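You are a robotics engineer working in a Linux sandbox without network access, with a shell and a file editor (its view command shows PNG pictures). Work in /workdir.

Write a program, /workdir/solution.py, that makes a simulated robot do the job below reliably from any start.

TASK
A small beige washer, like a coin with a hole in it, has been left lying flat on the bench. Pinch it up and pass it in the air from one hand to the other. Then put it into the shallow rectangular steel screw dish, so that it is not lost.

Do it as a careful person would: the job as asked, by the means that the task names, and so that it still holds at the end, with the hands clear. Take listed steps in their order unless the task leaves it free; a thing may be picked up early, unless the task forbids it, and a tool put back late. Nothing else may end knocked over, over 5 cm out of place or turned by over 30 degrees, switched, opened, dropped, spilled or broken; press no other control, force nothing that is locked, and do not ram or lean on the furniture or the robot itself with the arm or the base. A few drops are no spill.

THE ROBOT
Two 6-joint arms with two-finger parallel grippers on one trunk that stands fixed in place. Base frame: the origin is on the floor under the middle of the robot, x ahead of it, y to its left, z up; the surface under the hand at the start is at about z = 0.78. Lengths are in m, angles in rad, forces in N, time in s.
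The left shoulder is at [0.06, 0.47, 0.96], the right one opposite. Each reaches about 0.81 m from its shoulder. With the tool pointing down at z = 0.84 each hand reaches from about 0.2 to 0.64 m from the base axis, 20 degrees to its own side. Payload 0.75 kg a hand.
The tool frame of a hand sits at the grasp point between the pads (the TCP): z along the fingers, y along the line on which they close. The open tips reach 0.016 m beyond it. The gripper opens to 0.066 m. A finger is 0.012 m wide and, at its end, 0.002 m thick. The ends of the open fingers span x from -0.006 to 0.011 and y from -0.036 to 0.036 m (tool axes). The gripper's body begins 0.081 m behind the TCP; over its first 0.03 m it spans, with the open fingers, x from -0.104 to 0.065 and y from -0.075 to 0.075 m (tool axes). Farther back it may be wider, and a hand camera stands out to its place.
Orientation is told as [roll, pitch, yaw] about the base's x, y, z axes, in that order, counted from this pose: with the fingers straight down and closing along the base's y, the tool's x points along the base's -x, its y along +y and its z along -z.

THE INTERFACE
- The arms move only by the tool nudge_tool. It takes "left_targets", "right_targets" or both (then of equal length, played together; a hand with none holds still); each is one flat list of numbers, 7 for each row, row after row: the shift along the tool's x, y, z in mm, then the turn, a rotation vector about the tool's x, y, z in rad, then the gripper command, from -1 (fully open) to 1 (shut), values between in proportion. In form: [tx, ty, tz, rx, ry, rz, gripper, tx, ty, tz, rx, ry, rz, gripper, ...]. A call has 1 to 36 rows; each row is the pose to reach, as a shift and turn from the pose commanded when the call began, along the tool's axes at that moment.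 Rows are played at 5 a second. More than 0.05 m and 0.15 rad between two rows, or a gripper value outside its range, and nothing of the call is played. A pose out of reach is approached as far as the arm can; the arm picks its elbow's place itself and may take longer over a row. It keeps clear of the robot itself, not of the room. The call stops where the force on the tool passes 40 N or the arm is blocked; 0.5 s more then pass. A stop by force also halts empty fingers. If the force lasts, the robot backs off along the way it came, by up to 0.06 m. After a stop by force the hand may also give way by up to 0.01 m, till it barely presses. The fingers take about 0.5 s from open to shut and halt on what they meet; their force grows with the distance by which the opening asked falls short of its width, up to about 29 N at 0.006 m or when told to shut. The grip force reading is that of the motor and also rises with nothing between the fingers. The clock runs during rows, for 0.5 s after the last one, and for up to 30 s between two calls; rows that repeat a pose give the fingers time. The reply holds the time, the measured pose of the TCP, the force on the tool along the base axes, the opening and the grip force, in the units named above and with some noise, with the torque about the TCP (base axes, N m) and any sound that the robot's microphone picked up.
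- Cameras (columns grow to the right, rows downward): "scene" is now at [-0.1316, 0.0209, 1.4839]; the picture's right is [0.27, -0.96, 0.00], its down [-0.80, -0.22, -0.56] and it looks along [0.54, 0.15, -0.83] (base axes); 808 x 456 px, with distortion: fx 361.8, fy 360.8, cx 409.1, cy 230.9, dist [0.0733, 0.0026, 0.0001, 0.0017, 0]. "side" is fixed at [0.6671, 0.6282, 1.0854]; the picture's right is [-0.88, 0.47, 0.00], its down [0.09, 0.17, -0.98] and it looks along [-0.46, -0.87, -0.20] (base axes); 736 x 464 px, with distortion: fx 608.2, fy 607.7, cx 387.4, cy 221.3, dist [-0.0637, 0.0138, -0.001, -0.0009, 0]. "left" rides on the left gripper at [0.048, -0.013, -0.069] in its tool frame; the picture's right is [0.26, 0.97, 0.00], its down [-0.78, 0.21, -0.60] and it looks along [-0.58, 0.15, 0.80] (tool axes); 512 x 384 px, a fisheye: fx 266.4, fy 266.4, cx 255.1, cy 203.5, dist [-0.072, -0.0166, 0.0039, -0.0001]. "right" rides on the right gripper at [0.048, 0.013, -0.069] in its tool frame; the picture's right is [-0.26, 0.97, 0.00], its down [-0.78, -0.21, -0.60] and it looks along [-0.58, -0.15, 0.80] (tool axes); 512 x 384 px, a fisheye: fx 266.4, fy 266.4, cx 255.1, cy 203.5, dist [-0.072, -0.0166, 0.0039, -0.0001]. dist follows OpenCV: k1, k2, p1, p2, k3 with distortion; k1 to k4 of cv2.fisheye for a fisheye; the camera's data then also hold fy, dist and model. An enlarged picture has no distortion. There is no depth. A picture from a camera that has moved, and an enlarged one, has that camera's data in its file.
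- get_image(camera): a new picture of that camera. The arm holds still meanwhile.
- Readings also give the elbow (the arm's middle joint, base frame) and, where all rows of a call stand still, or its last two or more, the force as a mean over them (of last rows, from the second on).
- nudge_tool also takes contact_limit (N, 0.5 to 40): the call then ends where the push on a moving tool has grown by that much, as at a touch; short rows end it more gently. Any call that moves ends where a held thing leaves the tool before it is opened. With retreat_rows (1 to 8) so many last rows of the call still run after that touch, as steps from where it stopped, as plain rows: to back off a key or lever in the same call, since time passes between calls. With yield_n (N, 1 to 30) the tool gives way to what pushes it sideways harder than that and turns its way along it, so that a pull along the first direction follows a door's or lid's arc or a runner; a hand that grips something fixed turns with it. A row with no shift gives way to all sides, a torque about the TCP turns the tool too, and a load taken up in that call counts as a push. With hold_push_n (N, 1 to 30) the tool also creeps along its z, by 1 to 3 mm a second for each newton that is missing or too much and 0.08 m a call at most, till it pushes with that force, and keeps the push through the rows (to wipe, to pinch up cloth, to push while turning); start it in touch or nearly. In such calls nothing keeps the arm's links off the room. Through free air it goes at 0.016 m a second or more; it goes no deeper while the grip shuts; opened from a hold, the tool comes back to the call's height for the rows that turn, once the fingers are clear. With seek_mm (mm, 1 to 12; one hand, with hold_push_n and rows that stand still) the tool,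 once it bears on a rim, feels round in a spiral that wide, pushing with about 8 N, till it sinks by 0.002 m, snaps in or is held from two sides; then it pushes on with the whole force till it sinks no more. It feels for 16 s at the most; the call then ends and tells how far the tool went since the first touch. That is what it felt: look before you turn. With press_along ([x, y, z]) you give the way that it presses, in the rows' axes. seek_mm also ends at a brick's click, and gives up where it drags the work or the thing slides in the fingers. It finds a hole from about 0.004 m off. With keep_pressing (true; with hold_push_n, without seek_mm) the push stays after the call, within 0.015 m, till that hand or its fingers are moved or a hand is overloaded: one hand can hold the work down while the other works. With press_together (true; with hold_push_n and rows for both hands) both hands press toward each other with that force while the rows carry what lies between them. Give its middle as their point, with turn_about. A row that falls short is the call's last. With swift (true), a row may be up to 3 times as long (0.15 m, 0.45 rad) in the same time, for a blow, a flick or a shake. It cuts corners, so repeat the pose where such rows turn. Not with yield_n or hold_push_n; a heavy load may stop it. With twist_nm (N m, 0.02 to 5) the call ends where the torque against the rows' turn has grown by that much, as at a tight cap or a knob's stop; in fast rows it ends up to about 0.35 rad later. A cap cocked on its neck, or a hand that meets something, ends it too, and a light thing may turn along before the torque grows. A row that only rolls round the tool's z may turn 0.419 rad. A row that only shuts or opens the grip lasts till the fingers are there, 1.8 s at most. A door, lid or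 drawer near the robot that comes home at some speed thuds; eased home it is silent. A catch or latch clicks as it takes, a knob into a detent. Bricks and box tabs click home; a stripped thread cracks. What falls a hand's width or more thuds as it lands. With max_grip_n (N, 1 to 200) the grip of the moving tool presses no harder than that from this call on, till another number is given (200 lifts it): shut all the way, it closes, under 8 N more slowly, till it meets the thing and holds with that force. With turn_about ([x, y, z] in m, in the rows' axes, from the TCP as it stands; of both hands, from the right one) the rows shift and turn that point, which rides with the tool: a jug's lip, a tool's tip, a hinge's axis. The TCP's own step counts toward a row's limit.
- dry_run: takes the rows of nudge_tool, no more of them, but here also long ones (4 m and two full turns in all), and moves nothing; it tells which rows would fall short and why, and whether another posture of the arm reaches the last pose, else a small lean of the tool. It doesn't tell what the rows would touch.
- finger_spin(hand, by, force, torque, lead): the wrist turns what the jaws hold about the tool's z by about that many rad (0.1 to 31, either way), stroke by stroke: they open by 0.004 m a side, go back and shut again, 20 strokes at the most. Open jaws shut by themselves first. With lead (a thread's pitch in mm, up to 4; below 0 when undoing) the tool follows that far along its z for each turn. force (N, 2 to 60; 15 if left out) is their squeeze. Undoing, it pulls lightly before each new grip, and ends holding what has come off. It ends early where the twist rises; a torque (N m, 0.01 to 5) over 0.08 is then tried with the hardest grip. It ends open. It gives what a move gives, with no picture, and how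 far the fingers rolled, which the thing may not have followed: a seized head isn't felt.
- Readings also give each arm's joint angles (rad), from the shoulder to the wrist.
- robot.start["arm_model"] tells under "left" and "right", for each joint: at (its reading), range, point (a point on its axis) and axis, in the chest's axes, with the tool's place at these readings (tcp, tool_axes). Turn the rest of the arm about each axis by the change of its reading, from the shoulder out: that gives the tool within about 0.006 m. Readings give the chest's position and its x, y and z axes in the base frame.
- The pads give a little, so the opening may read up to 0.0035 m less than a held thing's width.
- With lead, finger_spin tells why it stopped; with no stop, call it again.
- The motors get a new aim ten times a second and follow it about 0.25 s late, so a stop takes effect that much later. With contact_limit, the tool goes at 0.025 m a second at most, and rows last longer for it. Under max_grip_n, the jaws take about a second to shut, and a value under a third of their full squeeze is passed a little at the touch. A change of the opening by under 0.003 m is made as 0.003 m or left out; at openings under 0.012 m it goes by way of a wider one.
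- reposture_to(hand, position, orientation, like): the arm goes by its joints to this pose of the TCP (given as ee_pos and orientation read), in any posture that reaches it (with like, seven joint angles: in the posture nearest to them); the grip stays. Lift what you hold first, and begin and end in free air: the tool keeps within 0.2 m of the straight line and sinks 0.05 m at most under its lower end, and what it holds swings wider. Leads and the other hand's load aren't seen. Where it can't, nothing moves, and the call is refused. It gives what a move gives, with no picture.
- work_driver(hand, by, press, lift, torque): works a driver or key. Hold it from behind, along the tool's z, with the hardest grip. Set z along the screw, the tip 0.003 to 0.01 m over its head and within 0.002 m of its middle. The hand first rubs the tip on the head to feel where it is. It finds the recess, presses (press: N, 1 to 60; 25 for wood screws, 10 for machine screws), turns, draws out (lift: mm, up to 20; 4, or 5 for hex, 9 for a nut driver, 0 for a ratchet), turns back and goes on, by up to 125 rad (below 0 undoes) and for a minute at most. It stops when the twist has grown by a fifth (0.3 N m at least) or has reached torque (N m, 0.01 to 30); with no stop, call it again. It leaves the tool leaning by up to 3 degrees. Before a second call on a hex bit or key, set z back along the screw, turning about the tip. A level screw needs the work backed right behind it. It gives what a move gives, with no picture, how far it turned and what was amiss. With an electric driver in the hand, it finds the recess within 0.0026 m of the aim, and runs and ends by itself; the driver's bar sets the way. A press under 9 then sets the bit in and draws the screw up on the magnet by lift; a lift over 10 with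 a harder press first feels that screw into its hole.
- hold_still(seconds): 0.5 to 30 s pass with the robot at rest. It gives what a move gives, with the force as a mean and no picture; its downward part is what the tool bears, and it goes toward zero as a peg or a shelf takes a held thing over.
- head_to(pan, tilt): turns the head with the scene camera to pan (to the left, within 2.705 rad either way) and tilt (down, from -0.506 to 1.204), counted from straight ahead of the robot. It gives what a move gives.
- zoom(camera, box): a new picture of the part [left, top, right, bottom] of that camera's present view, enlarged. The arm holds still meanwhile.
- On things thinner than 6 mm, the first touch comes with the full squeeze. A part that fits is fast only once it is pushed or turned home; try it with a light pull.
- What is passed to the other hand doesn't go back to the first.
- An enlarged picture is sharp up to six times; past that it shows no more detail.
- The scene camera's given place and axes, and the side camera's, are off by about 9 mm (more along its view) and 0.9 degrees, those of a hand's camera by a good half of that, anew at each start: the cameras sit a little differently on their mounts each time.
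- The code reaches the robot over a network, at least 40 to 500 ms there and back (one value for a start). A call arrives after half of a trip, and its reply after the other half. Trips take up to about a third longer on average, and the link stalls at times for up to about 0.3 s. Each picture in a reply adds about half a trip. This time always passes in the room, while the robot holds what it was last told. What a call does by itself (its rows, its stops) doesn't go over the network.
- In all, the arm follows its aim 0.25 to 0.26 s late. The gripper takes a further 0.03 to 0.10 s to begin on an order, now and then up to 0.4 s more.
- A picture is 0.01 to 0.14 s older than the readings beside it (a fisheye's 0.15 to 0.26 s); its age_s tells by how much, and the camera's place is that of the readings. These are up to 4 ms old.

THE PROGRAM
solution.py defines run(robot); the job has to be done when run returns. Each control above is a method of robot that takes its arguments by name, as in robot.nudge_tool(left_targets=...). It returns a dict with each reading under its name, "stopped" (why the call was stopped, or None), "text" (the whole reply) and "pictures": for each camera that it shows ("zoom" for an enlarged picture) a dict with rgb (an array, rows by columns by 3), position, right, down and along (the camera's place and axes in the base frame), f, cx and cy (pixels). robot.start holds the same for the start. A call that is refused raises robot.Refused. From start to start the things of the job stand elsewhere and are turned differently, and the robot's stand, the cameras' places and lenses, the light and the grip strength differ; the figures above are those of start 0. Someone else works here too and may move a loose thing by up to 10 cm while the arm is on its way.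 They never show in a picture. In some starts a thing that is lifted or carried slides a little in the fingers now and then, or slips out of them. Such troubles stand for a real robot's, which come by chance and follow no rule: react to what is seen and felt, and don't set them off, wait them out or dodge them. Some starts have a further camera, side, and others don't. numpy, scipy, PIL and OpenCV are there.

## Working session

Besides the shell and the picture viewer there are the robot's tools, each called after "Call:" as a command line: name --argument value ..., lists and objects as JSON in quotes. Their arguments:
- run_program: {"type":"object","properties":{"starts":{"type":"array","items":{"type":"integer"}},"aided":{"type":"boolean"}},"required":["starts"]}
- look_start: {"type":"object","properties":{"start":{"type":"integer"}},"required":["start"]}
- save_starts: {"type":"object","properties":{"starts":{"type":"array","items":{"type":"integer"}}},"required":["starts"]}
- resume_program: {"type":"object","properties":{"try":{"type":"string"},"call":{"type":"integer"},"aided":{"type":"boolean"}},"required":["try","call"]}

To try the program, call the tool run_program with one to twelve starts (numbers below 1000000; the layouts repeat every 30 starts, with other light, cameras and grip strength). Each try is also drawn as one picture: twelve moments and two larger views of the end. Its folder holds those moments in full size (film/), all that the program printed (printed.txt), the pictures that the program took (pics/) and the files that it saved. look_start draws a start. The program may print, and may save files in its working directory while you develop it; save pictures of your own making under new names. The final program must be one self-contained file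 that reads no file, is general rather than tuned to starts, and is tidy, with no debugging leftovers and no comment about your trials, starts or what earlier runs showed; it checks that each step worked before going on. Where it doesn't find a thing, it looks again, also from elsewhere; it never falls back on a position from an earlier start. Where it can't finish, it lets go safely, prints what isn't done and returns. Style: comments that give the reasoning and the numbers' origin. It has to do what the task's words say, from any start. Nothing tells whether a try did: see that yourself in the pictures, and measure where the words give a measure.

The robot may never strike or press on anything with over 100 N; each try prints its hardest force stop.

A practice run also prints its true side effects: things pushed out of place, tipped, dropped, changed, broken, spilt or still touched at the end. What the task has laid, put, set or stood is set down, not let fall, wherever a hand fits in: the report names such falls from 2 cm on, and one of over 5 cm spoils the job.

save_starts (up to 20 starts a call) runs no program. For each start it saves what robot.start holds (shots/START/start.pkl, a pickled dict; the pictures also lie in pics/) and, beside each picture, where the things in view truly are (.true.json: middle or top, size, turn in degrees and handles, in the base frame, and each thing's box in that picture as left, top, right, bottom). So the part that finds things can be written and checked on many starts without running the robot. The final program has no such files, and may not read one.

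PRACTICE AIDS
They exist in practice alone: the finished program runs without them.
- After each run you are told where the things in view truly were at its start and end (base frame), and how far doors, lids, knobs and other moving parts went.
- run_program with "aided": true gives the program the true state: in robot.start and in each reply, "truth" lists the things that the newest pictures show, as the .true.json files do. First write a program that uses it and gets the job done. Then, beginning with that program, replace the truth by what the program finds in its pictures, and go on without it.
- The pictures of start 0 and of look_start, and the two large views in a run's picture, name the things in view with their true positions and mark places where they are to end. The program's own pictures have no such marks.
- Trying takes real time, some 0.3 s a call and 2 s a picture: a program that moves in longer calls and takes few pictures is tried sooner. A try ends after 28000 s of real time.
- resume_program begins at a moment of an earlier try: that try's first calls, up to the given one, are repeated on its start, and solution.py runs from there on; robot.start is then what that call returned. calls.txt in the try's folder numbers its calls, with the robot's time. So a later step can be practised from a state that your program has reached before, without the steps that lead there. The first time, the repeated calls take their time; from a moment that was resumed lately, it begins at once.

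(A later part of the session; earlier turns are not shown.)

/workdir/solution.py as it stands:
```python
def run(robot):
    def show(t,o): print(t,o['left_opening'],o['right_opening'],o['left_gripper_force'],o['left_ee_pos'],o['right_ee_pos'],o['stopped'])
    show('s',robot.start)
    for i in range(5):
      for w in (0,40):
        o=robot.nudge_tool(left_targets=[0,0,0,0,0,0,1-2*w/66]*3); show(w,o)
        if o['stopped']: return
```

```bash
cd /workdir && cat build.sh && wc -l src/*.py && cat src/10_base.py src/20_tips.py
```

```text
#!/bin/bash
# build.sh [final]
cd /workdir
if [ "$1" = final ]; then cat src/[0-9]*.py | grep -v '#dbg$' > solution.py; else cat src/[0-9]*.py dev.py > solution.py; fi
python3 -c "import ast;ast.parse(open('solution.py').read())" && wc -l solution.py
  181 src/10_base.py
   74 src/20_tips.py
  139 src/30_washer.py
   95 src/40_dish.py
  248 src/50_hand.py
  152 src/60_plan.py
  384 src/70_job.py
 1273 total
from contextlib import suppress
from itertools import chain, product

import cv2
import numpy as np
from scipy import ndimage
from scipy.optimize import least_squares
from scipy.signal import fftconvolve
from scipy.spatial.distance import cdist
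from scipy.spatial.transform import Rotation

DEBUG = {}  #dbg
MM = 1e-3
UP = np.array([0.0, 0.0, 1.0])
SIDE = {"left": 1.0, "right": -1.0}

# ---- The robot (task sheet; finger outline measured in enlarged pictures) ----
BENCH_Z = 0.78
FULL_OPENING = 66 * MM
FINGERS_DOWN = np.diag([-1.0, 1.0, -1.0])   # the tool's axes at roll = pitch = yaw = 0
TIP = np.array([2.5, 0.0, 16.0]) * MM       # midway between the fingers' ends, tool axes
TIP_HALF_WIDTH = 5.0 * MM                   # a finger ends in a flat edge 10 mm long ...
TIP_THICKNESS = 1.6 * MM                    # ... and this thick

# ---- The things (measured in enlarged pictures) ----
WASHER_RADIUS = 9.0 * MM
WASHER_THICKNESS = 3.0 * MM
HOLE_RADIUS = 2.88 * MM
# The edges round its rim, each as mean radius and depth behind the face that is looked at.
# One face is chamfered and shows the hole; the other looks like a plain disc.
HOLED_FACE = np.array([[8.23, 0.0], [8.885, 0.65]]) * MM
PLAIN_FACE = np.array([[8.885, 0.0], [8.885, 2.35]]) * MM
DISH_SIZE = np.array([100.0, 70.0]) * MM    # over the rim
DISH_CORNER = 11 * MM
DISH_HEIGHT = 14 * MM
DISH_FLOOR = 3 * MM                         # of the floor above the bench

# The part of the bench that either hand can reach.
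SEARCH_MIDDLE = np.array([0.45, 0.0, BENCH_Z])
SEARCH_HALF_SIZE = np.array([0.24, 0.34])

FIRST_LOOK = 110 * MM       # clear of things even if the head's estimate is 35 mm out
STAND_OFF = 70 * MM         # the same for the hands, each of which may be 25 mm out
PICKING_OPENING = 31 * MM   # 6.5 mm to spare on either side
TAKING_OPENING = 40 * MM    # passes outside the giving fingers, wherever they are
TAKING_DEPTH = 7.5 * MM     # of the washer's near face behind the taking fingertips


class Setback(Exception):
    """A step didn't work; the text tells why."""


# --------------------------------------------------------------------------
# Geometry and cameras
# --------------------------------------------------------------------------

def unit(v):
    v = np.asarray(v, float)
    return v / np.linalg.norm(v, axis=-1, keepdims=True)


def turn(rotvec):
    return cv2.Rodrigues(np.asarray(rotvec, float))[0]


def rotvec_of(R):
    return Rotation.from_matrix(R).as_rotvec()


def turn_between(a, b):
    """The smallest rotation that takes direction a to direction b."""
    axis = np.cross(a, b)
    sine = np.linalg.norm(axis)
    return turn(axis / max(sine, 1e-12) * np.arctan2(sine, a @ b))


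def frame(z, x):
    """Axes (as columns) with this z, and with x as near to the given one as can be."""
    z = unit(z)
    x = unit(x - z * (z @ x))
    return np.column_stack([x, np.cross(z, x), z])


def heading(angle):
    angle = np.asarray(angle, float)
    return np.stack([np.cos(angle), np.sin(angle), np.zeros_like(angle)], -1)


class View:
    """A picture with its camera, placed in whichever frame the caller works in."""

    def __init__(self, picture, position=None, axes=None):
        self.picture = picture
        self.rgb = np.asarray(picture["rgb"], np.float32)
        self.size = np.array(self.rgb.shape[1::-1])
        self.focal = np.array([picture["f"], picture.get("fy", picture["f"])])
        self.centre = np.array([picture["cx"], picture["cy"]])
        if position is None:
            position = picture["position"]
            axes = frame(picture["along"], np.asarray(picture["right"], float))
        self.position, self.axes = np.asarray(position, float), axes

    def placed(self, position, axes):
        return View(self.picture, position, axes)

    def project(self, points):
        """Pixels of points, with OpenCV's lens models where the picture has distortion."""
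        seen = (points - self.position) @ self.axes
        xy = seen[..., :2] / np.maximum(seen[..., 2:], 1e-4)
        k = self.picture.get("dist")
        if k is not None:
            r2 = np.sum(xy ** 2, -1, keepdims=True) + 1e-12
            if self.picture.get("model") == "fisheye":
                angle = np.arctan(np.sqrt(r2))
                xy = xy * angle / np.sqrt(r2) * np.polyval([*k[::-1], 1.0], angle ** 2)
            else:   # the tangential terms are under half a pixel
                xy = xy * np.polyval([k[4], k[1], k[0], 1.0], r2)
        return xy * self.focal + self.centre

    def shows(self, pixels, margin=1):
        return np.all((pixels >= margin) & (pixels < self.size - 1 - margin), -1)

    def smoothed(self, sigma):
        return cv2.GaussianBlur(self.rgb, (0, 0), sigma)


def sample(image, pixels):
    """The image's values at pixels of any shape."""
    at = [pixels[..., 1], pixels[..., 0]]
    if image.ndim == 2:
        return ndimage.map_coordinates(image, at, order=1, mode="nearest")
    return np.stack([sample(image[..., c], pixels) for c in range(image.shape[2])], -1)


class Plan:
    """A view redrawn square-on to a plane, so that things there have their true size and shape."""

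    def __init__(self, view, middle, axes, half_size, pitch):
        self.axes, self.pitch = axes, pitch
        half = np.round(np.broadcast_to(half_size, 2) / pitch).astype(int)
        self.origin = middle - axes[:, :2] @ half * pitch
        columns, rows = np.meshgrid(np.arange(2 * half[0] + 1), np.arange(2 * half[1] + 1))
        pixels = view.project(self.point(np.stack([columns, rows], -1))).astype(np.float32)
        self.valid = view.shows(pixels)
        # Smooth as much as the redrawing shrinks, so that grain averages out.
        shrink = pitch * view.focal[0] / np.linalg.norm(middle - view.position)
        self.rgb = cv2.remap(view.smoothed(max(0.4, 0.4 * shrink)), pixels, None,
                             cv2.INTER_LINEAR, borderMode=cv2.BORDER_REPLICATE)
        self.grey = self.rgb.mean(-1)

    def against_bench(self):
        """Brightness, and lack of green, as logarithms of their ratios to the bench's.

        The bench is greenish and fills most of a view. Lack of green is about 0.02 on the
        washer and 0.05 on steel, and shadows and the camera's colour cast hardly change it.
        """
        log = np.log(self.rgb + 10)
        lit = self.valid & (self.grey >= np.median(self.grey[self.valid]))
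        channels = log.mean(-1), log @ np.float32([0.5, -1, 0.5])
        return [channel - np.median(channel[lit]) for channel in channels]

    def point(self, cells):
        return self.origin + np.asarray(cells) * self.pitch @ self.axes[:, :2].T

    def cell(self, points):
        return (points - self.origin) @ self.axes[:, :2] / self.pitch


def peaks(score, spacing, count):
    """Cells (column, row) of the highest local maxima, best first."""
    rows, columns = np.nonzero((score == ndimage.maximum_filter(score, spacing)) & (score > 0))
    best = np.argsort(-score[rows, columns])[:count]
    return np.column_stack([columns[best], rows[best]])


def peak_position(values, index):
    """Where each row's peak at index lies between the samples, by a parabola."""
    index = np.clip(index, 1, values.shape[1] - 2)
    before, at, after = (values[np.arange(len(index)), index + i] for i in (-1, 0, 1))
    return index + np.clip(0.5 * (before - after) / np.minimum(before - 2 * at + after, -1e-9), -1, 1)


# --------------------------------------------------------------------------
# Seeing the fingertips
# --------------------------------------------------------------------------

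def camera_mount(hand):
    """Place and axes of a hand's camera in its tool frame, as the task sheet gives them."""
    s = SIDE[hand]
    return (np.array([48.0, -13.0 * s, -69.5]) * MM,
            frame([-0.577, 0.153 * s, 0.802], np.array([0.256 * s, 0.967, 0.0])))


def fingertip_outline(opening):
    """Points on the last 12 mm of the fingers' outline as their camera sees it, with tangents."""
    points, tangents = [], []
    for s in (1, -1):
        far = TIP + [-TIP_HALF_WIDTH, s * opening / 2, 0]
        near = TIP + [TIP_HALF_WIDTH, s * opening / 2, 0]
        outer = near + [0, s * TIP_THICKNESS, 0]
        corners = [far + 12 * MM * np.array([-0.334, s * 0.09, -1]), far, near, outer,
                   outer + 12 * MM * np.array([0.192, s * 0.45, -1])]
        for a, b, count in zip(corners, corners[1:], (12, 10, 2, 12)):
            for t in np.arange(1, count + 1) / (count + 1):
                points.append(a + (b - a) * t)
                tangents.append(s * unit(b - a))
    return np.array(points), np.array(tangents)


def outline_in(view, points, tangents):
    """An outline's pixels, and there its outward normals."""
    pixels = view.project(points)
    along = unit(view.project(points + 0.1 * MM * tangents) - pixels)
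    return pixels, np.stack([along[..., 1], -along[..., 0]], -1)


def locate_camera(view, opening):
    """The camera's true place and axes in the tool frame, from the dark fingertips in its picture.

    view stands at the nominal mount. Returns None unless both fingers' outlines fit.
    """
    points, tangents = fingertip_outline(opening)
    grey = view.smoothed(0.8).mean(-1)
    # Coarse: the mount is off by up to 15 mm across the view and 30 mm along it. Both fingers
    # have to stand out, and one bright edge mustn't outweigh the rest, hence log and clip.
    log = np.log(grey + 10)
    across = np.arange(-15.4, 15.5, 0.7) * MM
    best, shift = -1.0, None
    for depth in np.arange(-30, 30.1, 1.5) * MM:
        shifts = np.stack(np.meshgrid(across, across, [depth]), -1).reshape(-1, 3) @ view.axes.T
        pixels, normals = outline_in(view, points[::2] - shifts[:, None], tangents[::2])
        step = np.clip(sample(log, pixels + 4 * normals) - sample(log, pixels - 4 * normals), -0.5, 0.5)
        score = step.reshape(len(shifts), 2, -1).mean(2).min(1)
        if score.max() > best:
            best, shift = score.max(), shifts[score.argmax()]

    def moved(x):
        return view.placed(view.position + x[:3] * MM, turn(x[3:] * MM) @ view.axes)

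    x = np.r_[shift / MM, 0, 0, 0]
    for reach in (8, 4, 3):
        pixels, normals = outline_in(moved(x), points, tangents)
        offsets = np.arange(-reach, reach + 0.1, 0.25)
        rise = np.gradient(sample(grey, pixels[:, None] + normals[:, None] * offsets[:, None]), axis=1)
        edges = pixels + normals * offsets[rise.argmax(1)][:, None]
        usable = view.shows(edges, reach) & (rise.max(1) > 0.5)

        def misfit(x):
            return np.sum((moved(x).project(points) - edges) * normals, 1) * usable

        # The mount's axes are off by about 9 mrad; edges are good to half a pixel.
        x = least_squares(lambda x: np.r_[misfit(x) / 0.5, x[3:] / 9], x, loss="soft_l1").x
    fitting = (usable & (np.abs(misfit(x)) < 1.2)).reshape(2, -1).mean(1)
    return (moved(x).position, moved(x).axes) if fitting.min() > 0.6 else None
```

```bash
cd /workdir && cat src/30_washer.py src/40_dish.py
```

```text
# --------------------------------------------------------------------------
# Seeing the washer
# --------------------------------------------------------------------------

def axes_about(normal):
    return frame(normal, np.eye(3)[np.argmin(np.abs(normal))])


def edge_directions(image, valid, sigma, grain):
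    """Edges as complex numbers at twice their angle, of length 1 where they exceed `grain` medians.

    Their strength is left out, as the washer is hardly brighter than the bench and shadows cross it.
    """
    down, right = np.gradient(cv2.GaussianBlur(image, (0, 0), sigma))
    slope = right + 1j * down
    return slope ** 2 / (np.abs(slope) ** 2 + (grain * np.median(np.abs(slope[valid])) + 1e-3) ** 2) * valid


def ring_kernel(radius):
    """Weights along a circle (radius in cells) that add up to 1, and each one's angle."""
    offsets = np.arange(-int(radius) - 3, int(radius) + 4)
    spokes = offsets + 1j * offsets[:, None]
    ring = np.exp(-(np.abs(spokes) - radius) ** 2)
    return ring / ring.sum(), np.angle(spokes)


def roundness(edges, radius):
    """For each cell, the share of a circle round it that edges run along."""
    ring, angle = ring_kernel(radius)
    return fftconvolve(edges, ring * np.exp(-2j * angle), "same").real


def washer_candidates(view):
    """Places on the bench that look like the washer: score, middle of the underside, hole showing.

    The score is about 1 for the plain face and 1.6 for the holed one.
    """
    plan = Plan(view, SEARCH_MIDDLE + WASHER_THICKNESS * UP, np.eye(3), SEARCH_HALF_SIZE, 0.8 * MM)
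    brightness, tint = plan.against_bench()
    bright_edges, tint_edges = edge_directions(brightness, plan.valid, 0.7, 4), edge_directions(tint, plan.valid, 1.5, 2)
    rim = 8.6 * MM / plan.pitch   # between the chamfer's two edges
    hole = roundness(bright_edges, HOLE_RADIUS / plan.pitch)
    score = roundness(bright_edges, rim) + roundness(tint_edges, rim) + 0.5 * np.maximum(hole, 0)
    # Its face has to be beige all round, which rules out knobs, plugs and loops of lead.
    beige = np.exp(-((tint - 0.02) / 0.06) ** 2 - (brightness / 1.2) ** 2) * plan.valid
    score *= fftconvolve(beige, ring_kernel(0.65 * rim)[0], "same")
    return [(score[row, column], plan.point([column, row]) - WASHER_THICKNESS * UP, hole[row, column] > 0.4)
            for column, row in peaks(score, int(2 * rim), 4)]


def circle_guesses(view, centre, normal, radii, doubt):
    """Places within about `doubt` of the centre where edges run along circles of these radii, best first."""
    plan = Plan(view, centre, axes_about(normal), WASHER_RADIUS + 2 * MM + 1.3 * doubt, 0.3 * MM)
    edges = edge_directions(plan.grey, plan.valid, 0.7, 4)
    most = doubt / np.linalg.norm(centre - view.position)
    scales = np.linspace(1 - most, 1 + most, 2 * int(most / 0.025) + 3)
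    scores = np.array([sum(roundness(edges, scale * radius / plan.pitch) for radius in radii) for scale in scales])
    dbg('   guess', scores.max() / len(radii))  #dbg
    return [view.position + (plan.point([column, row]) - view.position) / scales[scores[:, row, column].argmax()]
            for column, row in peaks(scores.max(0), int(WASHER_RADIUS / plan.pitch), 2)]


def spoke_edges(view, image, centre, normal, holed):
    """Rays through the edges that 72 spokes from the centre cross: the hole's, and the rim's."""
    radii = np.arange(1.5, 11.0, 0.04) * MM
    spokes = heading(np.arange(72) * np.pi / 36) @ axes_about(normal).T
    profiles = sample(image, view.project(centre + spokes[:, None] * radii[:, None]))
    change = np.linalg.norm(np.gradient(profiles, axis=1), axis=2)
    grain = np.median(change[:, (radii > 4.5 * MM) & (radii < 6.8 * MM)])
    sharp = ndimage.white_tophat(change, size=(1, 17))   # most shadows have soft edges
    edge = (change == ndimage.maximum_filter1d(change, 7, axis=1)) & (sharp > 3.5 * grain)
    edge[:, [0, -1]] = False
    in_hole = change * (radii < 4.5 * MM)
    hole = edge & (in_hole > 0.4 * in_hole.max(1, keepdims=True)) & holed
    # The face is even, so its rim is the first edge on the way out (a chamfer has two);
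    # what lies beyond may be anything, such as the wires of the fan's grille.
    rim = edge & (radii > 6.8 * MM)
    rim &= np.cumsum(rim, 1) <= 1 + holed
    rays = []
    for chosen in (hole, rim):
        spoke, index = np.nonzero(chosen)
        radius = np.interp(peak_position(change[spoke], index), np.arange(len(radii)), radii)
        rays.append(centre + spokes[spoke] * radius[:, None] - view.position)
    return rays


def fit_washer(view, centre, normal, holed):
    """Centre and normal of the washer's face, from a guess; None if it isn't there.

    The ring's size tells its distance to about 0.5 mm, and its ellipse the normal to a degree.
    """
    circles = HOLED_FACE if holed else PLAIN_FACE
    distance = np.linalg.norm(centre - view.position)
    image = view.smoothed(max(0.7, 0.08 * MM * view.focal[0] / distance))
    across = axes_about(normal)[:, :2]

    def pose(x):
        return centre + x[:3] * MM, unit(normal + across @ x[3:])

    def off_circle(x, rays, radius, depth):
        c, n = pose(x)
        c = c - view.position - depth * n
        reach = np.linalg.norm(rays * (c @ n / (rays @ n))[:, None] - c, axis=1)
        # Reckoned at the guess's distance, or a nearer ring would always fit better.
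        return (reach - radius) * distance / np.linalg.norm(c)

    def misfits(x):
        face, behind = (off_circle(x, rim, *circle) for circle in circles)
        shows = (face > 0) & (np.abs(behind) < face)   # the edge behind only shows outside the face
        return off_circle(x, hole, HOLE_RADIUS, 0.0), np.where(shows, behind, face)

    # Each stage: how far off (mm) edges of the hole and of the rim still count, and how far the
    # normal may stray. The hole's strong edge comes first; it tells the chamfer's two apart.
    stages = [(0.3, 100, 0.012), (0.05, 100, 0.012)] if holed else [(100, 2, 0.02), (100, 0.4, 0.03), (100, 0.15, 0.04)]
    stages += [(0.05, 0.15, 0.06), (0.05, 0.08, 0.06)]
    x = np.zeros(5)
    for hole_slack, rim_slack, lean in stages:
        hole, rim = spoke_edges(view, image, *pose(x), holed)
        # Pads that sink into the rim, and their shadows, leave edges inside the true one.
        rim = rim[misfits(x)[1] > -1.2 * rim_slack * MM - 0.05 * MM]

        def residuals(x):
            on_hole, on_rim = misfits(x)
            return np.r_[on_hole / (hole_slack * MM), on_rim / (rim_slack * MM), x[:3] / 5, x[3:] / lean]

        x = least_squares(residuals, x, loss="cauchy", x_scale="jac").x
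    on_hole, on_rim = (np.sum(np.abs(misfit) < 0.12 * MM) for misfit in misfits(x))
    dbg('   fit', on_hole, on_rim, x)  #dbg
    DEBUG.update(pose=pose(x), rays=(hole[:len(hole) * holed], rim), mis=misfits(x), n=(on_hole, on_rim))  #dbg
    return pose(x) if on_hole >= 30 * holed and on_rim >= 34 else None


def find_washer(view, centre, normal, doubt, holed):
    """Centre and normal of the washer's face, if it's within `doubt` of where it's expected; else None."""
    radii = [HOLED_FACE[0, 0], HOLE_RADIUS] if holed else [PLAIN_FACE[0, 0]]
    fits = (fit_washer(view, guess, normal, holed) for guess in circle_guesses(view, centre, normal, radii, doubt))
    return next((fit for fit in fits if fit and np.linalg.norm(fit[0] - centre) < 2 * doubt + 3 * MM), None)


# --------------------------------------------------------------------------
# Seeing the dish and what else stands on the bench
# --------------------------------------------------------------------------

class Dish:
    """Where the dish stands: the middle of its rim, and the heading of its long side."""

    def __init__(self, middle, angle, match=0.0):
        self.middle, self.angle, self.match = middle, angle, match
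        self.floor = middle + (DISH_FLOOR - DISH_HEIGHT) * UP

    def outside(self, points):
        """How far points lie outside the rim's outline, seen from above."""
        along = (points - self.middle) @ frame(UP, heading(self.angle))
        beyond = np.abs(along[..., :2]) - (DISH_SIZE / 2 - DISH_CORNER)
        return np.linalg.norm(np.maximum(beyond, 0), axis=-1) + np.minimum(beyond.max(-1), 0) - DISH_CORNER


def match_dish(view, middles, radius, angles):
    """The Dish that matches best at one of these headings, level with one of the middles and near it.

    Its match is the share of its outline that has steel inside and bench outside: 0.6 to 0.9
    in full view, and about 0.45 with the fingers in it.
    """
    pitch, corner = 1.5 * MM, 66 * MM
    planes = []
    for middle in middles:
        plan = Plan(view, middle, np.eye(3), radius + corner, pitch)
        brightness, tint = plan.against_bench()
        # What is as dark as the fingers, or out of view, counts neither as steel nor as bench.
        planes.append((plan, (np.clip(tint / 0.03, 0, 1) - 0.5) * np.clip(2 * brightness + 2.4, 0, 1) * plan.valid))
    cells = round(corner / pitch)
    offsets = np.arange(-cells, cells + 1) * pitch
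    grid = np.stack(np.meshgrid(offsets, offsets, [0.0]), -1)[:, :, 0]
    found = []
    for angle in angles:
        across = Dish(np.zeros(3), angle).outside(grid) / (2 * MM)
        step = -across * np.exp(-across ** 2 / 2)
        inside, outside = np.maximum(step, 0), np.maximum(-step, 0)
        for plan, steel in planes:
            match = fftconvolve(steel, inside / inside.sum() - outside / outside.sum(), "valid")
            row, column = np.unravel_index(match.argmax(), match.shape)
            found.append(Dish(plan.point([column + cells, row + cells]), angle, match[row, column]))
    return max(found, key=lambda dish: dish.match)


def find_dish(view, middle, radius, height_doubt=0.0):
    """The best match at any heading. Its size in the picture tells its height, where that's in doubt."""
    def rises(most, step):
        return np.arange(-most, most + 1e-6, step)[:, None]

    rough = match_dish(view, middle + rises(height_doubt, 12 * MM) * UP, radius, np.radians(np.arange(0, 180, 6)))
    sight = rough.middle - view.position
    return match_dish(view, rough.middle + rises(height_doubt / 3, 2 * MM) * sight / sight[2], 6 * MM,
                      rough.angle + np.radians(np.arange(-4, 5)))


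class Obstacles:
    """What stands on the bench, as the head sees it: low things, and tall ones."""

    LOW, TALL = 16 * MM, 180 * MM   # batteries, leads, pliers and the dish; the fume fan

    def __init__(self, view, dish=None, washer=None):
        self.plan = plan = Plan(view, SEARCH_MIDDLE, np.eye(3), SEARCH_HALF_SIZE, 2 * MM)
        log = np.log(plan.rgb + 10)
        log -= np.median(log[plan.valid], 0)
        brightness = log.mean(-1)
        tint = log - brightness[..., None]
        # Shadows and stains stay within these bounds, and the yellow tape lies flat.
        thing = (np.abs(brightness) > 0.6) | (np.linalg.norm(tint, axis=-1) > 0.13)
        thing &= ~((tint[..., 2] < -0.12) & (np.abs(tint[..., 0] - tint[..., 1]) < -0.7 * tint[..., 2]))
        # The dark strip before the bench's front edge lies below the top.
        front = int(np.median(ndimage.binary_opening(~thing & plan.valid, iterations=3).argmax(1)))
        thing[:, :front + 4] = False
        thing &= plan.valid
        points = plan.point(np.moveaxis(np.indices(thing.shape)[::-1], 0, -1))
        rim = np.zeros_like(thing)
        if washer is not None:
            thing &= np.linalg.norm((points - washer)[..., :2], axis=-1) > 14 * MM
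        if dish is not None:
            thing &= dish.outside(points) > 12 * MM
            rim = np.abs(dish.outside(points) + 2 * MM) < 2 * MM
        # One picture tells no height, so whatever is over 4 cm across counts as tall.
        tall = ndimage.binary_opening(ndimage.binary_closing(thing, iterations=2), np.ones((20, 20)))
        self.masks = thing | rim, tall  #dbg
        self.distances = [ndimage.distance_transform_edt(~mask) * plan.pitch if mask.any() else np.ones(mask.shape)
                          for mask in (thing | rim, tall)]

    def gaps(self, points):
        """Each point's distance from the low things and from the tall ones."""
        cells, height = self.plan.cell(points), points[..., 2] - BENCH_Z
        return [np.hypot(sample(distance, cells), np.maximum(height - top, 0))
                for distance, top in zip(self.distances, (self.LOW, self.TALL))]
```

```bash
cd /workdir && cat src/50_hand.py src/60_plan.py
```

```text
# --------------------------------------------------------------------------
# One arm with its fingers and camera
# --------------------------------------------------------------------------

WAIST, SHOULDER, ELBOW, ROLL, PITCH, SPIN = range(6)


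def lifted(q, angle):
    """A posture raised from the shoulder: about 6 mm for each 0.01 rad, and always within reach."""
    return None if q is None else q - angle * np.eye(6)[SHOULDER]


def zoom(robot, camera, view, points):
    """An enlarged picture of the part of a view that holds these points."""
    pixels = view.project(np.asarray(points))
    box = np.clip(np.r_[pixels.min(0), pixels.max(0)], 0, np.tile(view.size, 2)).astype(int)
    if min(box[2:] - box[:2]) < 16:
        raise Setback("what was to be looked at is out of the camera's view")
    return robot.zoom(camera=camera, box=box.tolist())["pictures"]["zoom"]


def square_about(view, point, half_size):
    """Corners of a square round a point, facing the camera."""
    corners = np.array([[1, 1, 0], [1, -1, 0], [-1, 1, 0], [-1, -1, 0]]) * half_size
    return point + corners @ frame(point - view.position, view.axes[:, 0]).T


class Hand:
    """Moves one arm joint by joint, since that is where its friction sits."""

    TURNING = [0, 1, 3, 4, 5, 6]   # of the seven angles read, the third is fixed
    # Where each joint comes to rest, less its aim, after turning down and after turning up
    # (rad, measured). The shoulder's 45 mrad are 25 mm at the tool.
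    LAG = np.array([[3, 33, 11, 6, 7, 4], [-3, -12, -4, -6, -7, -4]]) * 1e-3

    def __init__(self, robot, readings, name):
        self.robot, self.readings, self.name = robot, readings, name
        model = robot.start["arm_model"][name]
        chest = np.array(robot.start["chest axes"]).T
        origin = np.array(robot.start["chest position"])
        self.zero = np.array(model["at"])[self.TURNING]
        self.limits = np.array(model["range"])[self.TURNING].T
        self.pivots = np.array(model["point"])[self.TURNING] @ chest.T + origin
        self.hinges = unit(np.array(model["axis"])[self.TURNING] @ chest.T)
        tool = chest @ np.array(model["tool_axes"]).T
        self.tcp, self.tool = chest @ model["tcp"] + origin, frame(tool[:, 2], tool[:, 0])
        self.wrist = (self.pivots[PITCH] - self.tcp) @ self.tool
        self.body = body_points(name)
        self.aim = self.zero.copy()
        self.lag = self.LAG.copy()
        self.grip = -1.0
        self.skew = np.eye(3)   # the tool's true axes in those that are read
        self.mount = None       # the camera's place and axes in the tool frame, once measured

    # ---- Kinematics ----

    def forward(self, q, point=(0, 0, 0)):
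        """A point of the tool, the tool's axes and their Jacobian, and the joints' places."""
        R, shift, hinges, pivots = np.eye(3), np.zeros(3), [], []
        for hinge, pivot, angle in zip(self.hinges, self.pivots, q - self.zero):
            hinges.append(R @ hinge)
            pivots.append(R @ pivot + shift)
            R = R @ turn(hinge * angle)
            shift = pivots[-1] - R @ pivot
        axes = R @ self.tool
        place = R @ self.tcp + shift + axes @ point
        return place, axes, np.vstack([np.cross(hinges, place - pivots).T, np.transpose(hinges)]), pivots

    def solve(self, position, axes, q):
        """Joint angles near q at which the tool is read in this pose; None if there are none."""
        wrist = position + axes @ self.wrist
        for _ in range(60):
            place, now, jacobian, _ = self.forward(q, self.wrist)
            error = np.r_[wrist - place, rotvec_of(axes @ now.T)]
            if np.abs(error).max() < 1e-6:
                return q
            q = q + np.clip(np.linalg.solve(jacobian.T @ jacobian + 1e-6 * np.eye(6), jacobian.T @ error), -0.4, 0.4)
        return None

    def posture(self, position, axes):
        """Joint angles for a true tool pose; None if out of reach.

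        The wrist always bends the same way, so no move passes through its straight position,
        where the robot would choose the joint angles differently.
        """
        q = self.solve(position, axes @ self.skew.T, self.zero)
        if q is None:
            return None
        if np.sin(q[PITCH]) < 0:
            q = q * [1, 1, 1, 1, -1, 1] + np.array([0, 0, 0, 1, 0, 1]) * np.pi
        q = (q + np.pi) % (2 * np.pi) - np.pi
        return q if self.leeway(q) > 0.05 and q[PITCH] > 0.2 else None

    def leeway(self, q):
        return min(np.min(q - self.limits[0]), np.min(self.limits[1] - q))

    def stretch(self, position, axes):
        """The wrist's distance from the shoulder; the straight arm spans 0.606 m."""
        return np.linalg.norm(position + axes @ self.wrist - self.pivots[SHOULDER], axis=-1)

    # ---- Readings ----

    @property
    def opening(self):
        return self.readings[self.name + "_opening"]

    def tip_height(self):
        return self.forward(self.joints(), TIP)[0][2] - BENCH_Z

    def read_pose(self):
        orientation = Rotation.from_euler("xyz", self.readings[self.name + "_orientation"])
        return np.array(self.readings[self.name + "_ee_pos"]), orientation.as_matrix() @ FINGERS_DOWN

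    def pose(self):
        position, axes = self.read_pose()
        return position, axes @ self.skew

    def joints(self):
        """The joint angles; they are read in steps of 1.5 mrad, so the TCP's reading refines them."""
        q = np.array(self.readings[self.name + "_joint angles"])[self.TURNING]
        place, _, jacobian, _ = self.forward(q)
        return q + np.linalg.pinv(jacobian[:3], 0.02) @ (self.read_pose()[0] - place)

    # ---- Moving ----

    def play(self, corners, pace=25 * MM, pause=1):
        """Takes the joints' aim along straight stretches through these corners."""
        aims = [self.aim]
        for corner in corners:
            start = aims[-1]
            motion = np.abs([self.forward(q)[2] @ (corner - start) for q in (start, (start + corner) / 2, corner)])
            # A row may be 50 mm and 0.15 rad long.
            steps = int(max(np.linalg.norm(motion[:, :3], axis=1).max() / pace,
                            np.linalg.norm(motion[:, 3:], axis=1).max() / 0.12)) + 1
            aims += list(np.linspace(start, corner, steps + 1)[1:])
        aims = aims[1:] + aims[-1:] * pause
        for first in range(0, len(aims), 36):
            position, axes = self.forward(self.aim)[:2]
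            rows = [np.r_[(p - position) @ axes / MM, rotvec_of(axes.T @ R), self.grip]
                    for p, R, _, _ in map(self.forward, aims[first:first + 36])]
            reply = self.robot.nudge_tool(**{self.name + "_targets": np.ravel(rows).tolist()})
            self.readings.update(reply)
            self.aim = aims[first + len(rows) - 1]
            if "the commanded pose is now the measured" in reply["text"]:
                self.aim = self.joints()
            elif reply["stopped"] or np.abs(self.joints() - self.aim).max() > 0.15:
                dbg('STOP', reply['stopped'], self.joints() - self.aim)  #dbg
                self.retake_aim()
                raise Setback(f"the {self.name} arm didn't finish its move: {reply['stopped'] or 'it fell short'}")
            elif "out of reach" in reply["text"]:
                # A tool that bears on something and is turned over 0.05 rad off its aim counts as
                # out of reach: the robot keeps the aim's position and takes over the measured axes.
                aim = self.solve(self.forward(self.aim)[0], self.read_pose()[1], self.aim)
                dbg('SHORT', reply['text'][reply['text'].find('out of reach'):][:170], aim - self.aim)  #dbg
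                self.aim = self.joints() if aim is None else aim
            if reply["stopped"]:
                raise Setback(f"the {self.name} arm was stopped: {reply['stopped']}")

    def retake_aim(self):
        """Where the aim is unknown, a move to a given pose, a little higher, sets it anew."""
        self.aim = lifted(self.joints(), 0.06)
        position, axes = self.forward(self.aim)[:2]
        orientation = Rotation.from_matrix(axes @ FINGERS_DOWN).as_euler("xyz")
        try:
            self.readings.update(self.robot.reposture_to(
                hand=self.name, position=position.tolist(), orientation=orientation.tolist(),
                like=np.insert(self.aim, 2, 0.0).tolist()))
        except self.robot.Refused:
            self.aim = self.joints() - self.lag.mean(0)

    def move(self, *postures, joints=range(6), pace=25 * MM, touching=False):
        """Takes joints through these postures, aiming past each by their lag. The others keep their aim."""
        at, corners = self.joints(), [self.aim]
        for goal in postures:
            if goal is None:
                raise Setback(f"the {self.name} arm can't reach where it has to go")
            moving = np.isin(range(6), joints) & (np.abs(goal - at) > 0.002)
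            way = (goal > at).astype(int), range(6)
            # The slack is taken up first, so that all joints set off together.
            corners += [np.where(moving, q - self.lag[way], corners[-1]) for q in (at, goal)]
            slid, at = moving & (np.abs(goal - at) > 0.012), np.where(moving, goal, at)
        self.play(corners[1:], pace)
        if not touching:   # the lag changes with the posture; a joint that slid tells its present one
            seen = np.clip(self.joints() - self.aim, self.LAG[way] - 0.015, self.LAG[way] + 0.015)
            self.lag[way] += 0.7 * slid * (seen - self.lag[way])
        dbg('  move', self.name, 'err mrad', (self.joints() - goal) * 1e3 * moving, 'tip', (self.forward(self.joints(), TIP)[0] - self.forward(goal, TIP)[0]) * 1e3, 'F', self.readings[self.name + '_wrist_force'])  #dbg

    def trim(self, goal, joints, senses=1.0):
        """A small correction. A joint at rest sticks and then jumps by 10 mrad, so it takes a run-up."""
        self.move(goal - 0.022 * senses, goal, joints=joints)

    def lift(self, angle):
        self.move(lifted(self.joints(), angle), joints=[SHOULDER], pace=12 * MM)

    def steered(self, point, target, joints):
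        """The posture in which a tool point is at the target, by turning three joints only."""
        q = self.joints()
        for _ in range(3):
            place, _, jacobian, _ = self.forward(q, self.skew @ point)
            q[joints] += np.linalg.solve(jacobian[:3, joints], target - place)
        return q

    def set_opening(self, width):
        self.grip = 1 - 2 * width / FULL_OPENING
        self.play([], pause=3)

    def holds_washer(self):
        """Shut on the 18 mm washer, the pads give by up to 3.5 mm; shut on nothing, they read 0."""
        return self.grip == 1 and 12 * MM < self.opening < 20 * MM

    # ---- Looking ----

    def measure_mount(self):
        """Finds the camera's true place from the fingertips, twice over. They need a light background."""
        nominal = camera_mount(self.name)
        whole, mounts = View(self.robot.start["pictures"][self.name], *nominal), []
        for opening in (TAKING_OPENING, PICKING_OPENING):
            self.set_opening(opening)
            picture = zoom(self.robot, self.name, whole, square_about(whole, TIP, opening / 2 + 25 * MM))
            mounts.append(locate_camera(View(picture, *nominal), self.opening))
            dbg(' mount', self.name, mounts[-1] and ((mounts[-1][0] - nominal[0]) @ nominal[1] * 1e3, (TIP - mounts[-1][0]) @ mounts[-1][1] * 1e3))  #dbg
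            if mounts[-1] is None:
                return
        tips = [(TIP - place) @ axes for place, axes in mounts]
        if np.linalg.norm(tips[0] - tips[1]) < 2 * MM:
            self.mount = mounts[1][0] + mounts[1][1] @ (tips[1] - tips[0]) / 2, mounts[1][1]

    def camera(self):
        """The camera's place and axes in the base frame, such that it sees the fingertips truly."""
        (position, axes), (place, facing) = self.pose(), self.mount
        return position + axes @ place, axes @ facing

    def look(self):
        return View(self.robot.get_image(camera=self.name)["pictures"][self.name], *self.camera())

    def look_closely(self, point, half_size):
        whole = View(self.robot.start["pictures"][self.name], *self.camera())
        return View(zoom(self.robot, self.name, whole, square_about(whole, point, half_size)), *self.camera())

    def measure_washer(self, centre, normal, doubt, holed):
        """Centre and normal of the washer's face, if it is within `doubt` of where it's expected."""
        view = self.look_closely(centre, WASHER_RADIUS + 3 * MM + doubt)
        case('washer', view.position, view.axes, centre, normal, doubt, holed)  #dbg
        found = find_washer(view, centre, normal, doubt, holed)
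        dbg('   seen', found and ((found[0] - self.pose()[0]) @ self.pose()[1] * 1e3, np.degrees(found[1] @ self.pose()[1]), (found[0] - centre) * 1e3))  #dbg
        return found


# --------------------------------------------------------------------------
# Choosing postures and ways
# --------------------------------------------------------------------------

TOUCHING = 10.0   # the scale of the costs below


def finger_points(opening):
    """Points on the corners of the fingers, which widen by 18 degrees and thicken by 25."""
    return np.array([TIP + [sx * min(TIP_HALF_WIDTH + 0.33 * back, 25 * MM), sy * (opening / 2 + out), -back]
                     for back in np.array([0, 7, 14, 25, 40, 60, 80]) * MM
                     for out in (0, min(TIP_THICKNESS + 0.45 * back, 25 * MM))
                     for sx in (-1, 0, 1) for sy in (-1, 1)])


def body_points(name):
    """Points on the rest of the hand: its camera, its rails, the bracket opposite and the wrist."""
    boxes = [((0, 65), (0, -28 * SIDE[name]), (-100, -55)), ((-30, 30), (-75, 75), (-125, -81)),
             ((-104, 0), (-30, 30), (-140, -81)), ((-35, 35), (-35, 35), (-235, -125))]
    return np.concatenate([np.stack(np.meshgrid(*(np.linspace(*span, 4) for span in box)), -1).reshape(-1, 3)
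                           for box in boxes]) * MM


def shortfall(value, wanted, scale):
    return (max(wanted - value, 0.0) / scale) ** 2


def hand_points(hand, q, opening):
    """The points of a hand's fingers and of its body, and its forearm's middle line, in a posture."""
    position, axes, _, pivots = hand.forward(q)
    fingers, body = (position + points @ (axes @ hand.skew).T for points in (finger_points(opening), hand.body))
    return fingers, body, np.linspace(pivots[ELBOW], pivots[PITCH], 10)


def crowding(hand, q, opening, obstacles):
    """A cost for how near the arm comes to things; 0 with room to spare, about TOUCHING at a touch.

    The fingertips are steered by sight and need little room. The rest of the arm is
    up to 20 mm from where it is read, and the forearm is 60 mm thick.
    """
    fingers, body, forearm = hand_points(hand, q, opening)
    (fingers_low, fingers_tall), (body_low, body_tall), (_, forearm_tall) = (
        [gap.min() for gap in obstacles.gaps(points)] for points in (fingers, body, forearm))
    return (shortfall(fingers_low, 9 * MM, 3 * MM)
            + shortfall(min(body_low, body[:, 2].min() - BENCH_Z), 28 * MM, 8 * MM)
            + shortfall(min(fingers_tall, body_tall, forearm_tall - 30 * MM), 45 * MM, 13 * MM))


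class Reach:
    """A way to hold the hand down at the bench: turned by yaw, leaning about the closing line."""

    def __init__(self, yaw, lean):
        self.yaw, self.lean = yaw, lean
        self.axes = turn(yaw * UP) @ FINGERS_DOWN @ turn([0, lean, 0])
        # A leaning finger stands on a corner, and only the pad next to that reaches the washer.
        side = -1.0 if lean > 0 else 1.0
        inward = 1.2 * MM + (TIP_HALF_WIDTH - 1.2 * MM) * max(0.0, 1 - abs(lean) / np.radians(22))
        # The point of the tool that is to stand on the bench, under the washer's middle.
        self.foot = TIP + [side * TIP_HALF_WIDTH, 0, 0] - side * inward * turn([0, -lean, 0])[:, 0]

    def position(self, spot, back=0.0):
        """The TCP's place with the foot on the spot, or drawn back from it along the fingers.

        Drawn back, it also leaves the spot a little to the camera's side, clear of the fingers.
        """
        return spot - self.axes @ (self.foot + [0.15 * back, 0, back])

    def posture(self, hand, spot, back=0.0):
        return hand.posture(self.position(spot, back), self.axes)


def choose_reach(hand, spot, obstacles, failed=()):
    """The easiest Reach to a spot on the bench, and its cost. It avoids the yaws that have failed."""
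    best = (np.inf, None)
    leans = sorted(np.radians(np.arange(-40, 31, 5)), key=abs)
    for lean, yaw in product(leans, np.radians(np.arange(0, 360, 15))):
        reach = Reach(yaw, lean)
        # With the camera's side down it sees the washer square-on, and tells its tilt less well.
        cost = (lean / np.radians(12 if lean > 0 else 18)) ** 2 + 2 * sum(np.cos(yaw - other) > 0.9 for other in failed)
        # Near full stretch the arm is at its softest, and there is no room to correct.
        stretch = max(hand.stretch(reach.position(spot, back), reach.axes) for back in (0, FIRST_LOOK))
        cost += shortfall(-stretch, -0.55, 0.017)
        if cost >= best[0] or stretch > 0.6:
            continue
        postures = [reach.posture(hand, spot, back) for back in (0, FIRST_LOOK)]
        if any(q is None for q in postures):
            continue
        for q in postures:
            cost += crowding(hand, q, PICKING_OPENING, obstacles) + shortfall(hand.leeway(q), 0.4, 0.2)
        cost += 0.05 * postures[0][SPIN] ** 2
        if cost < best[0]:
            best = (cost, reach)
    return best


def travel(hand, goal, obstacles, other, pace=25 * MM):
    """Moves to a posture, lifted from the shoulder on the way by as little as keeps it clear."""
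    if goal is None:
        raise Setback(f"the {hand.name} arm can't reach where it has to go")
    if hand.tip_height() < 50 * MM:
        hand.lift(0.12)
    others = np.concatenate(hand_points(other, other.joints(), other.opening))

    def risk(q):
        between = cdist(np.concatenate(hand_points(hand, q, hand.opening)), others).min()
        return (crowding(hand, q, hand.opening, obstacles) + shortfall(between, 60 * MM, 18 * MM)
                + shortfall(hand.forward(q, TIP)[0][2], BENCH_Z + 50 * MM, 15 * MM))

    start, ways = hand.joints(), []
    for lift in (0.0, 0.1, 0.2, 0.35, 0.5):
        corners = [start, lifted(start, lift), lifted(goal, lift), goal]
        path = np.concatenate([np.linspace(a, b, int(np.abs(b - a).max() / 0.08) + 2) for a, b in zip(corners, corners[1:])])
        if min(map(hand.leeway, path)) > 0.02:
            ways.append((max(map(risk, path)) + lift, corners[1:] if lift else [goal]))
    cost, way = min(ways, key=lambda way: way[0], default=(np.inf, None))
    dbg('  travel', hand.name, [round(w[0], 1) for w in ways], 'ends', risk(start), risk(goal), goal)  #dbg
    if cost > risk(start) + 0.7 * TOUCHING:
        raise Setback(f"there is no clear way for the {hand.name} arm")
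    hand.move(*way, pace=pace)


def choose_meeting(giver, taker, held, normal, obstacles):
    """Where the hands meet: the giver's posture there, and the taker's axes.

    They meet tip to tip along the washer's axis, their closing lines at right angles, so
    that each has two free sides of the rim. `held` and `normal` tell where the washer
    is in the giver's tool frame. Lower is better, in case it slips.
    """
    toward_taker = np.array([0, -SIDE[giver.name], 0])
    best = (np.inf, None, None)
    for height, x, y, roll in product((0.18, 0.22, 0.27), (0.33, 0.38), np.arange(-0.16, 0.17, 0.04), (-1, 1)):
        place = np.array([x, y, BENCH_Z + height])
        # Both cameras look from above, one from either side.
        giver_axes = frame(toward_taker, UP + [roll, 0, 0]) @ frame(-normal, np.eye(3)[0]).T
        taker_axes = frame(-toward_taker, UP - [roll, 0, 0])
        postures = [(hand, hand.posture(place - axes @ (point + [0, 0, back]), axes))
                    for hand, axes, point in ((giver, giver_axes, held), (taker, taker_axes, TIP))
                    for back in (0, STAND_OFF)]
        if any(q is None for _, q in postures):
            continue
        # The wrists need room to turn, and must be bent for their roll to move the fingertips.
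        cost = 8 * height + sum(crowding(hand, q, TAKING_OPENING, obstacles) + shortfall(hand.leeway(q), 0.6, 0.2)
                                + shortfall(q[PITCH], 0.7, 0.2) for hand, q in postures)
        if cost < best[0]:
            best = (cost, postures[0][1], taker_axes)
            DEBUG['meeting'] = (cost, height, x, y, roll)  #dbg
    dbg('   meeting', DEBUG.get('meeting'))  #dbg
    if best[0] > TOUCHING:
        raise Setback("there is no free place for the hands to meet")
    return best[1:]
```

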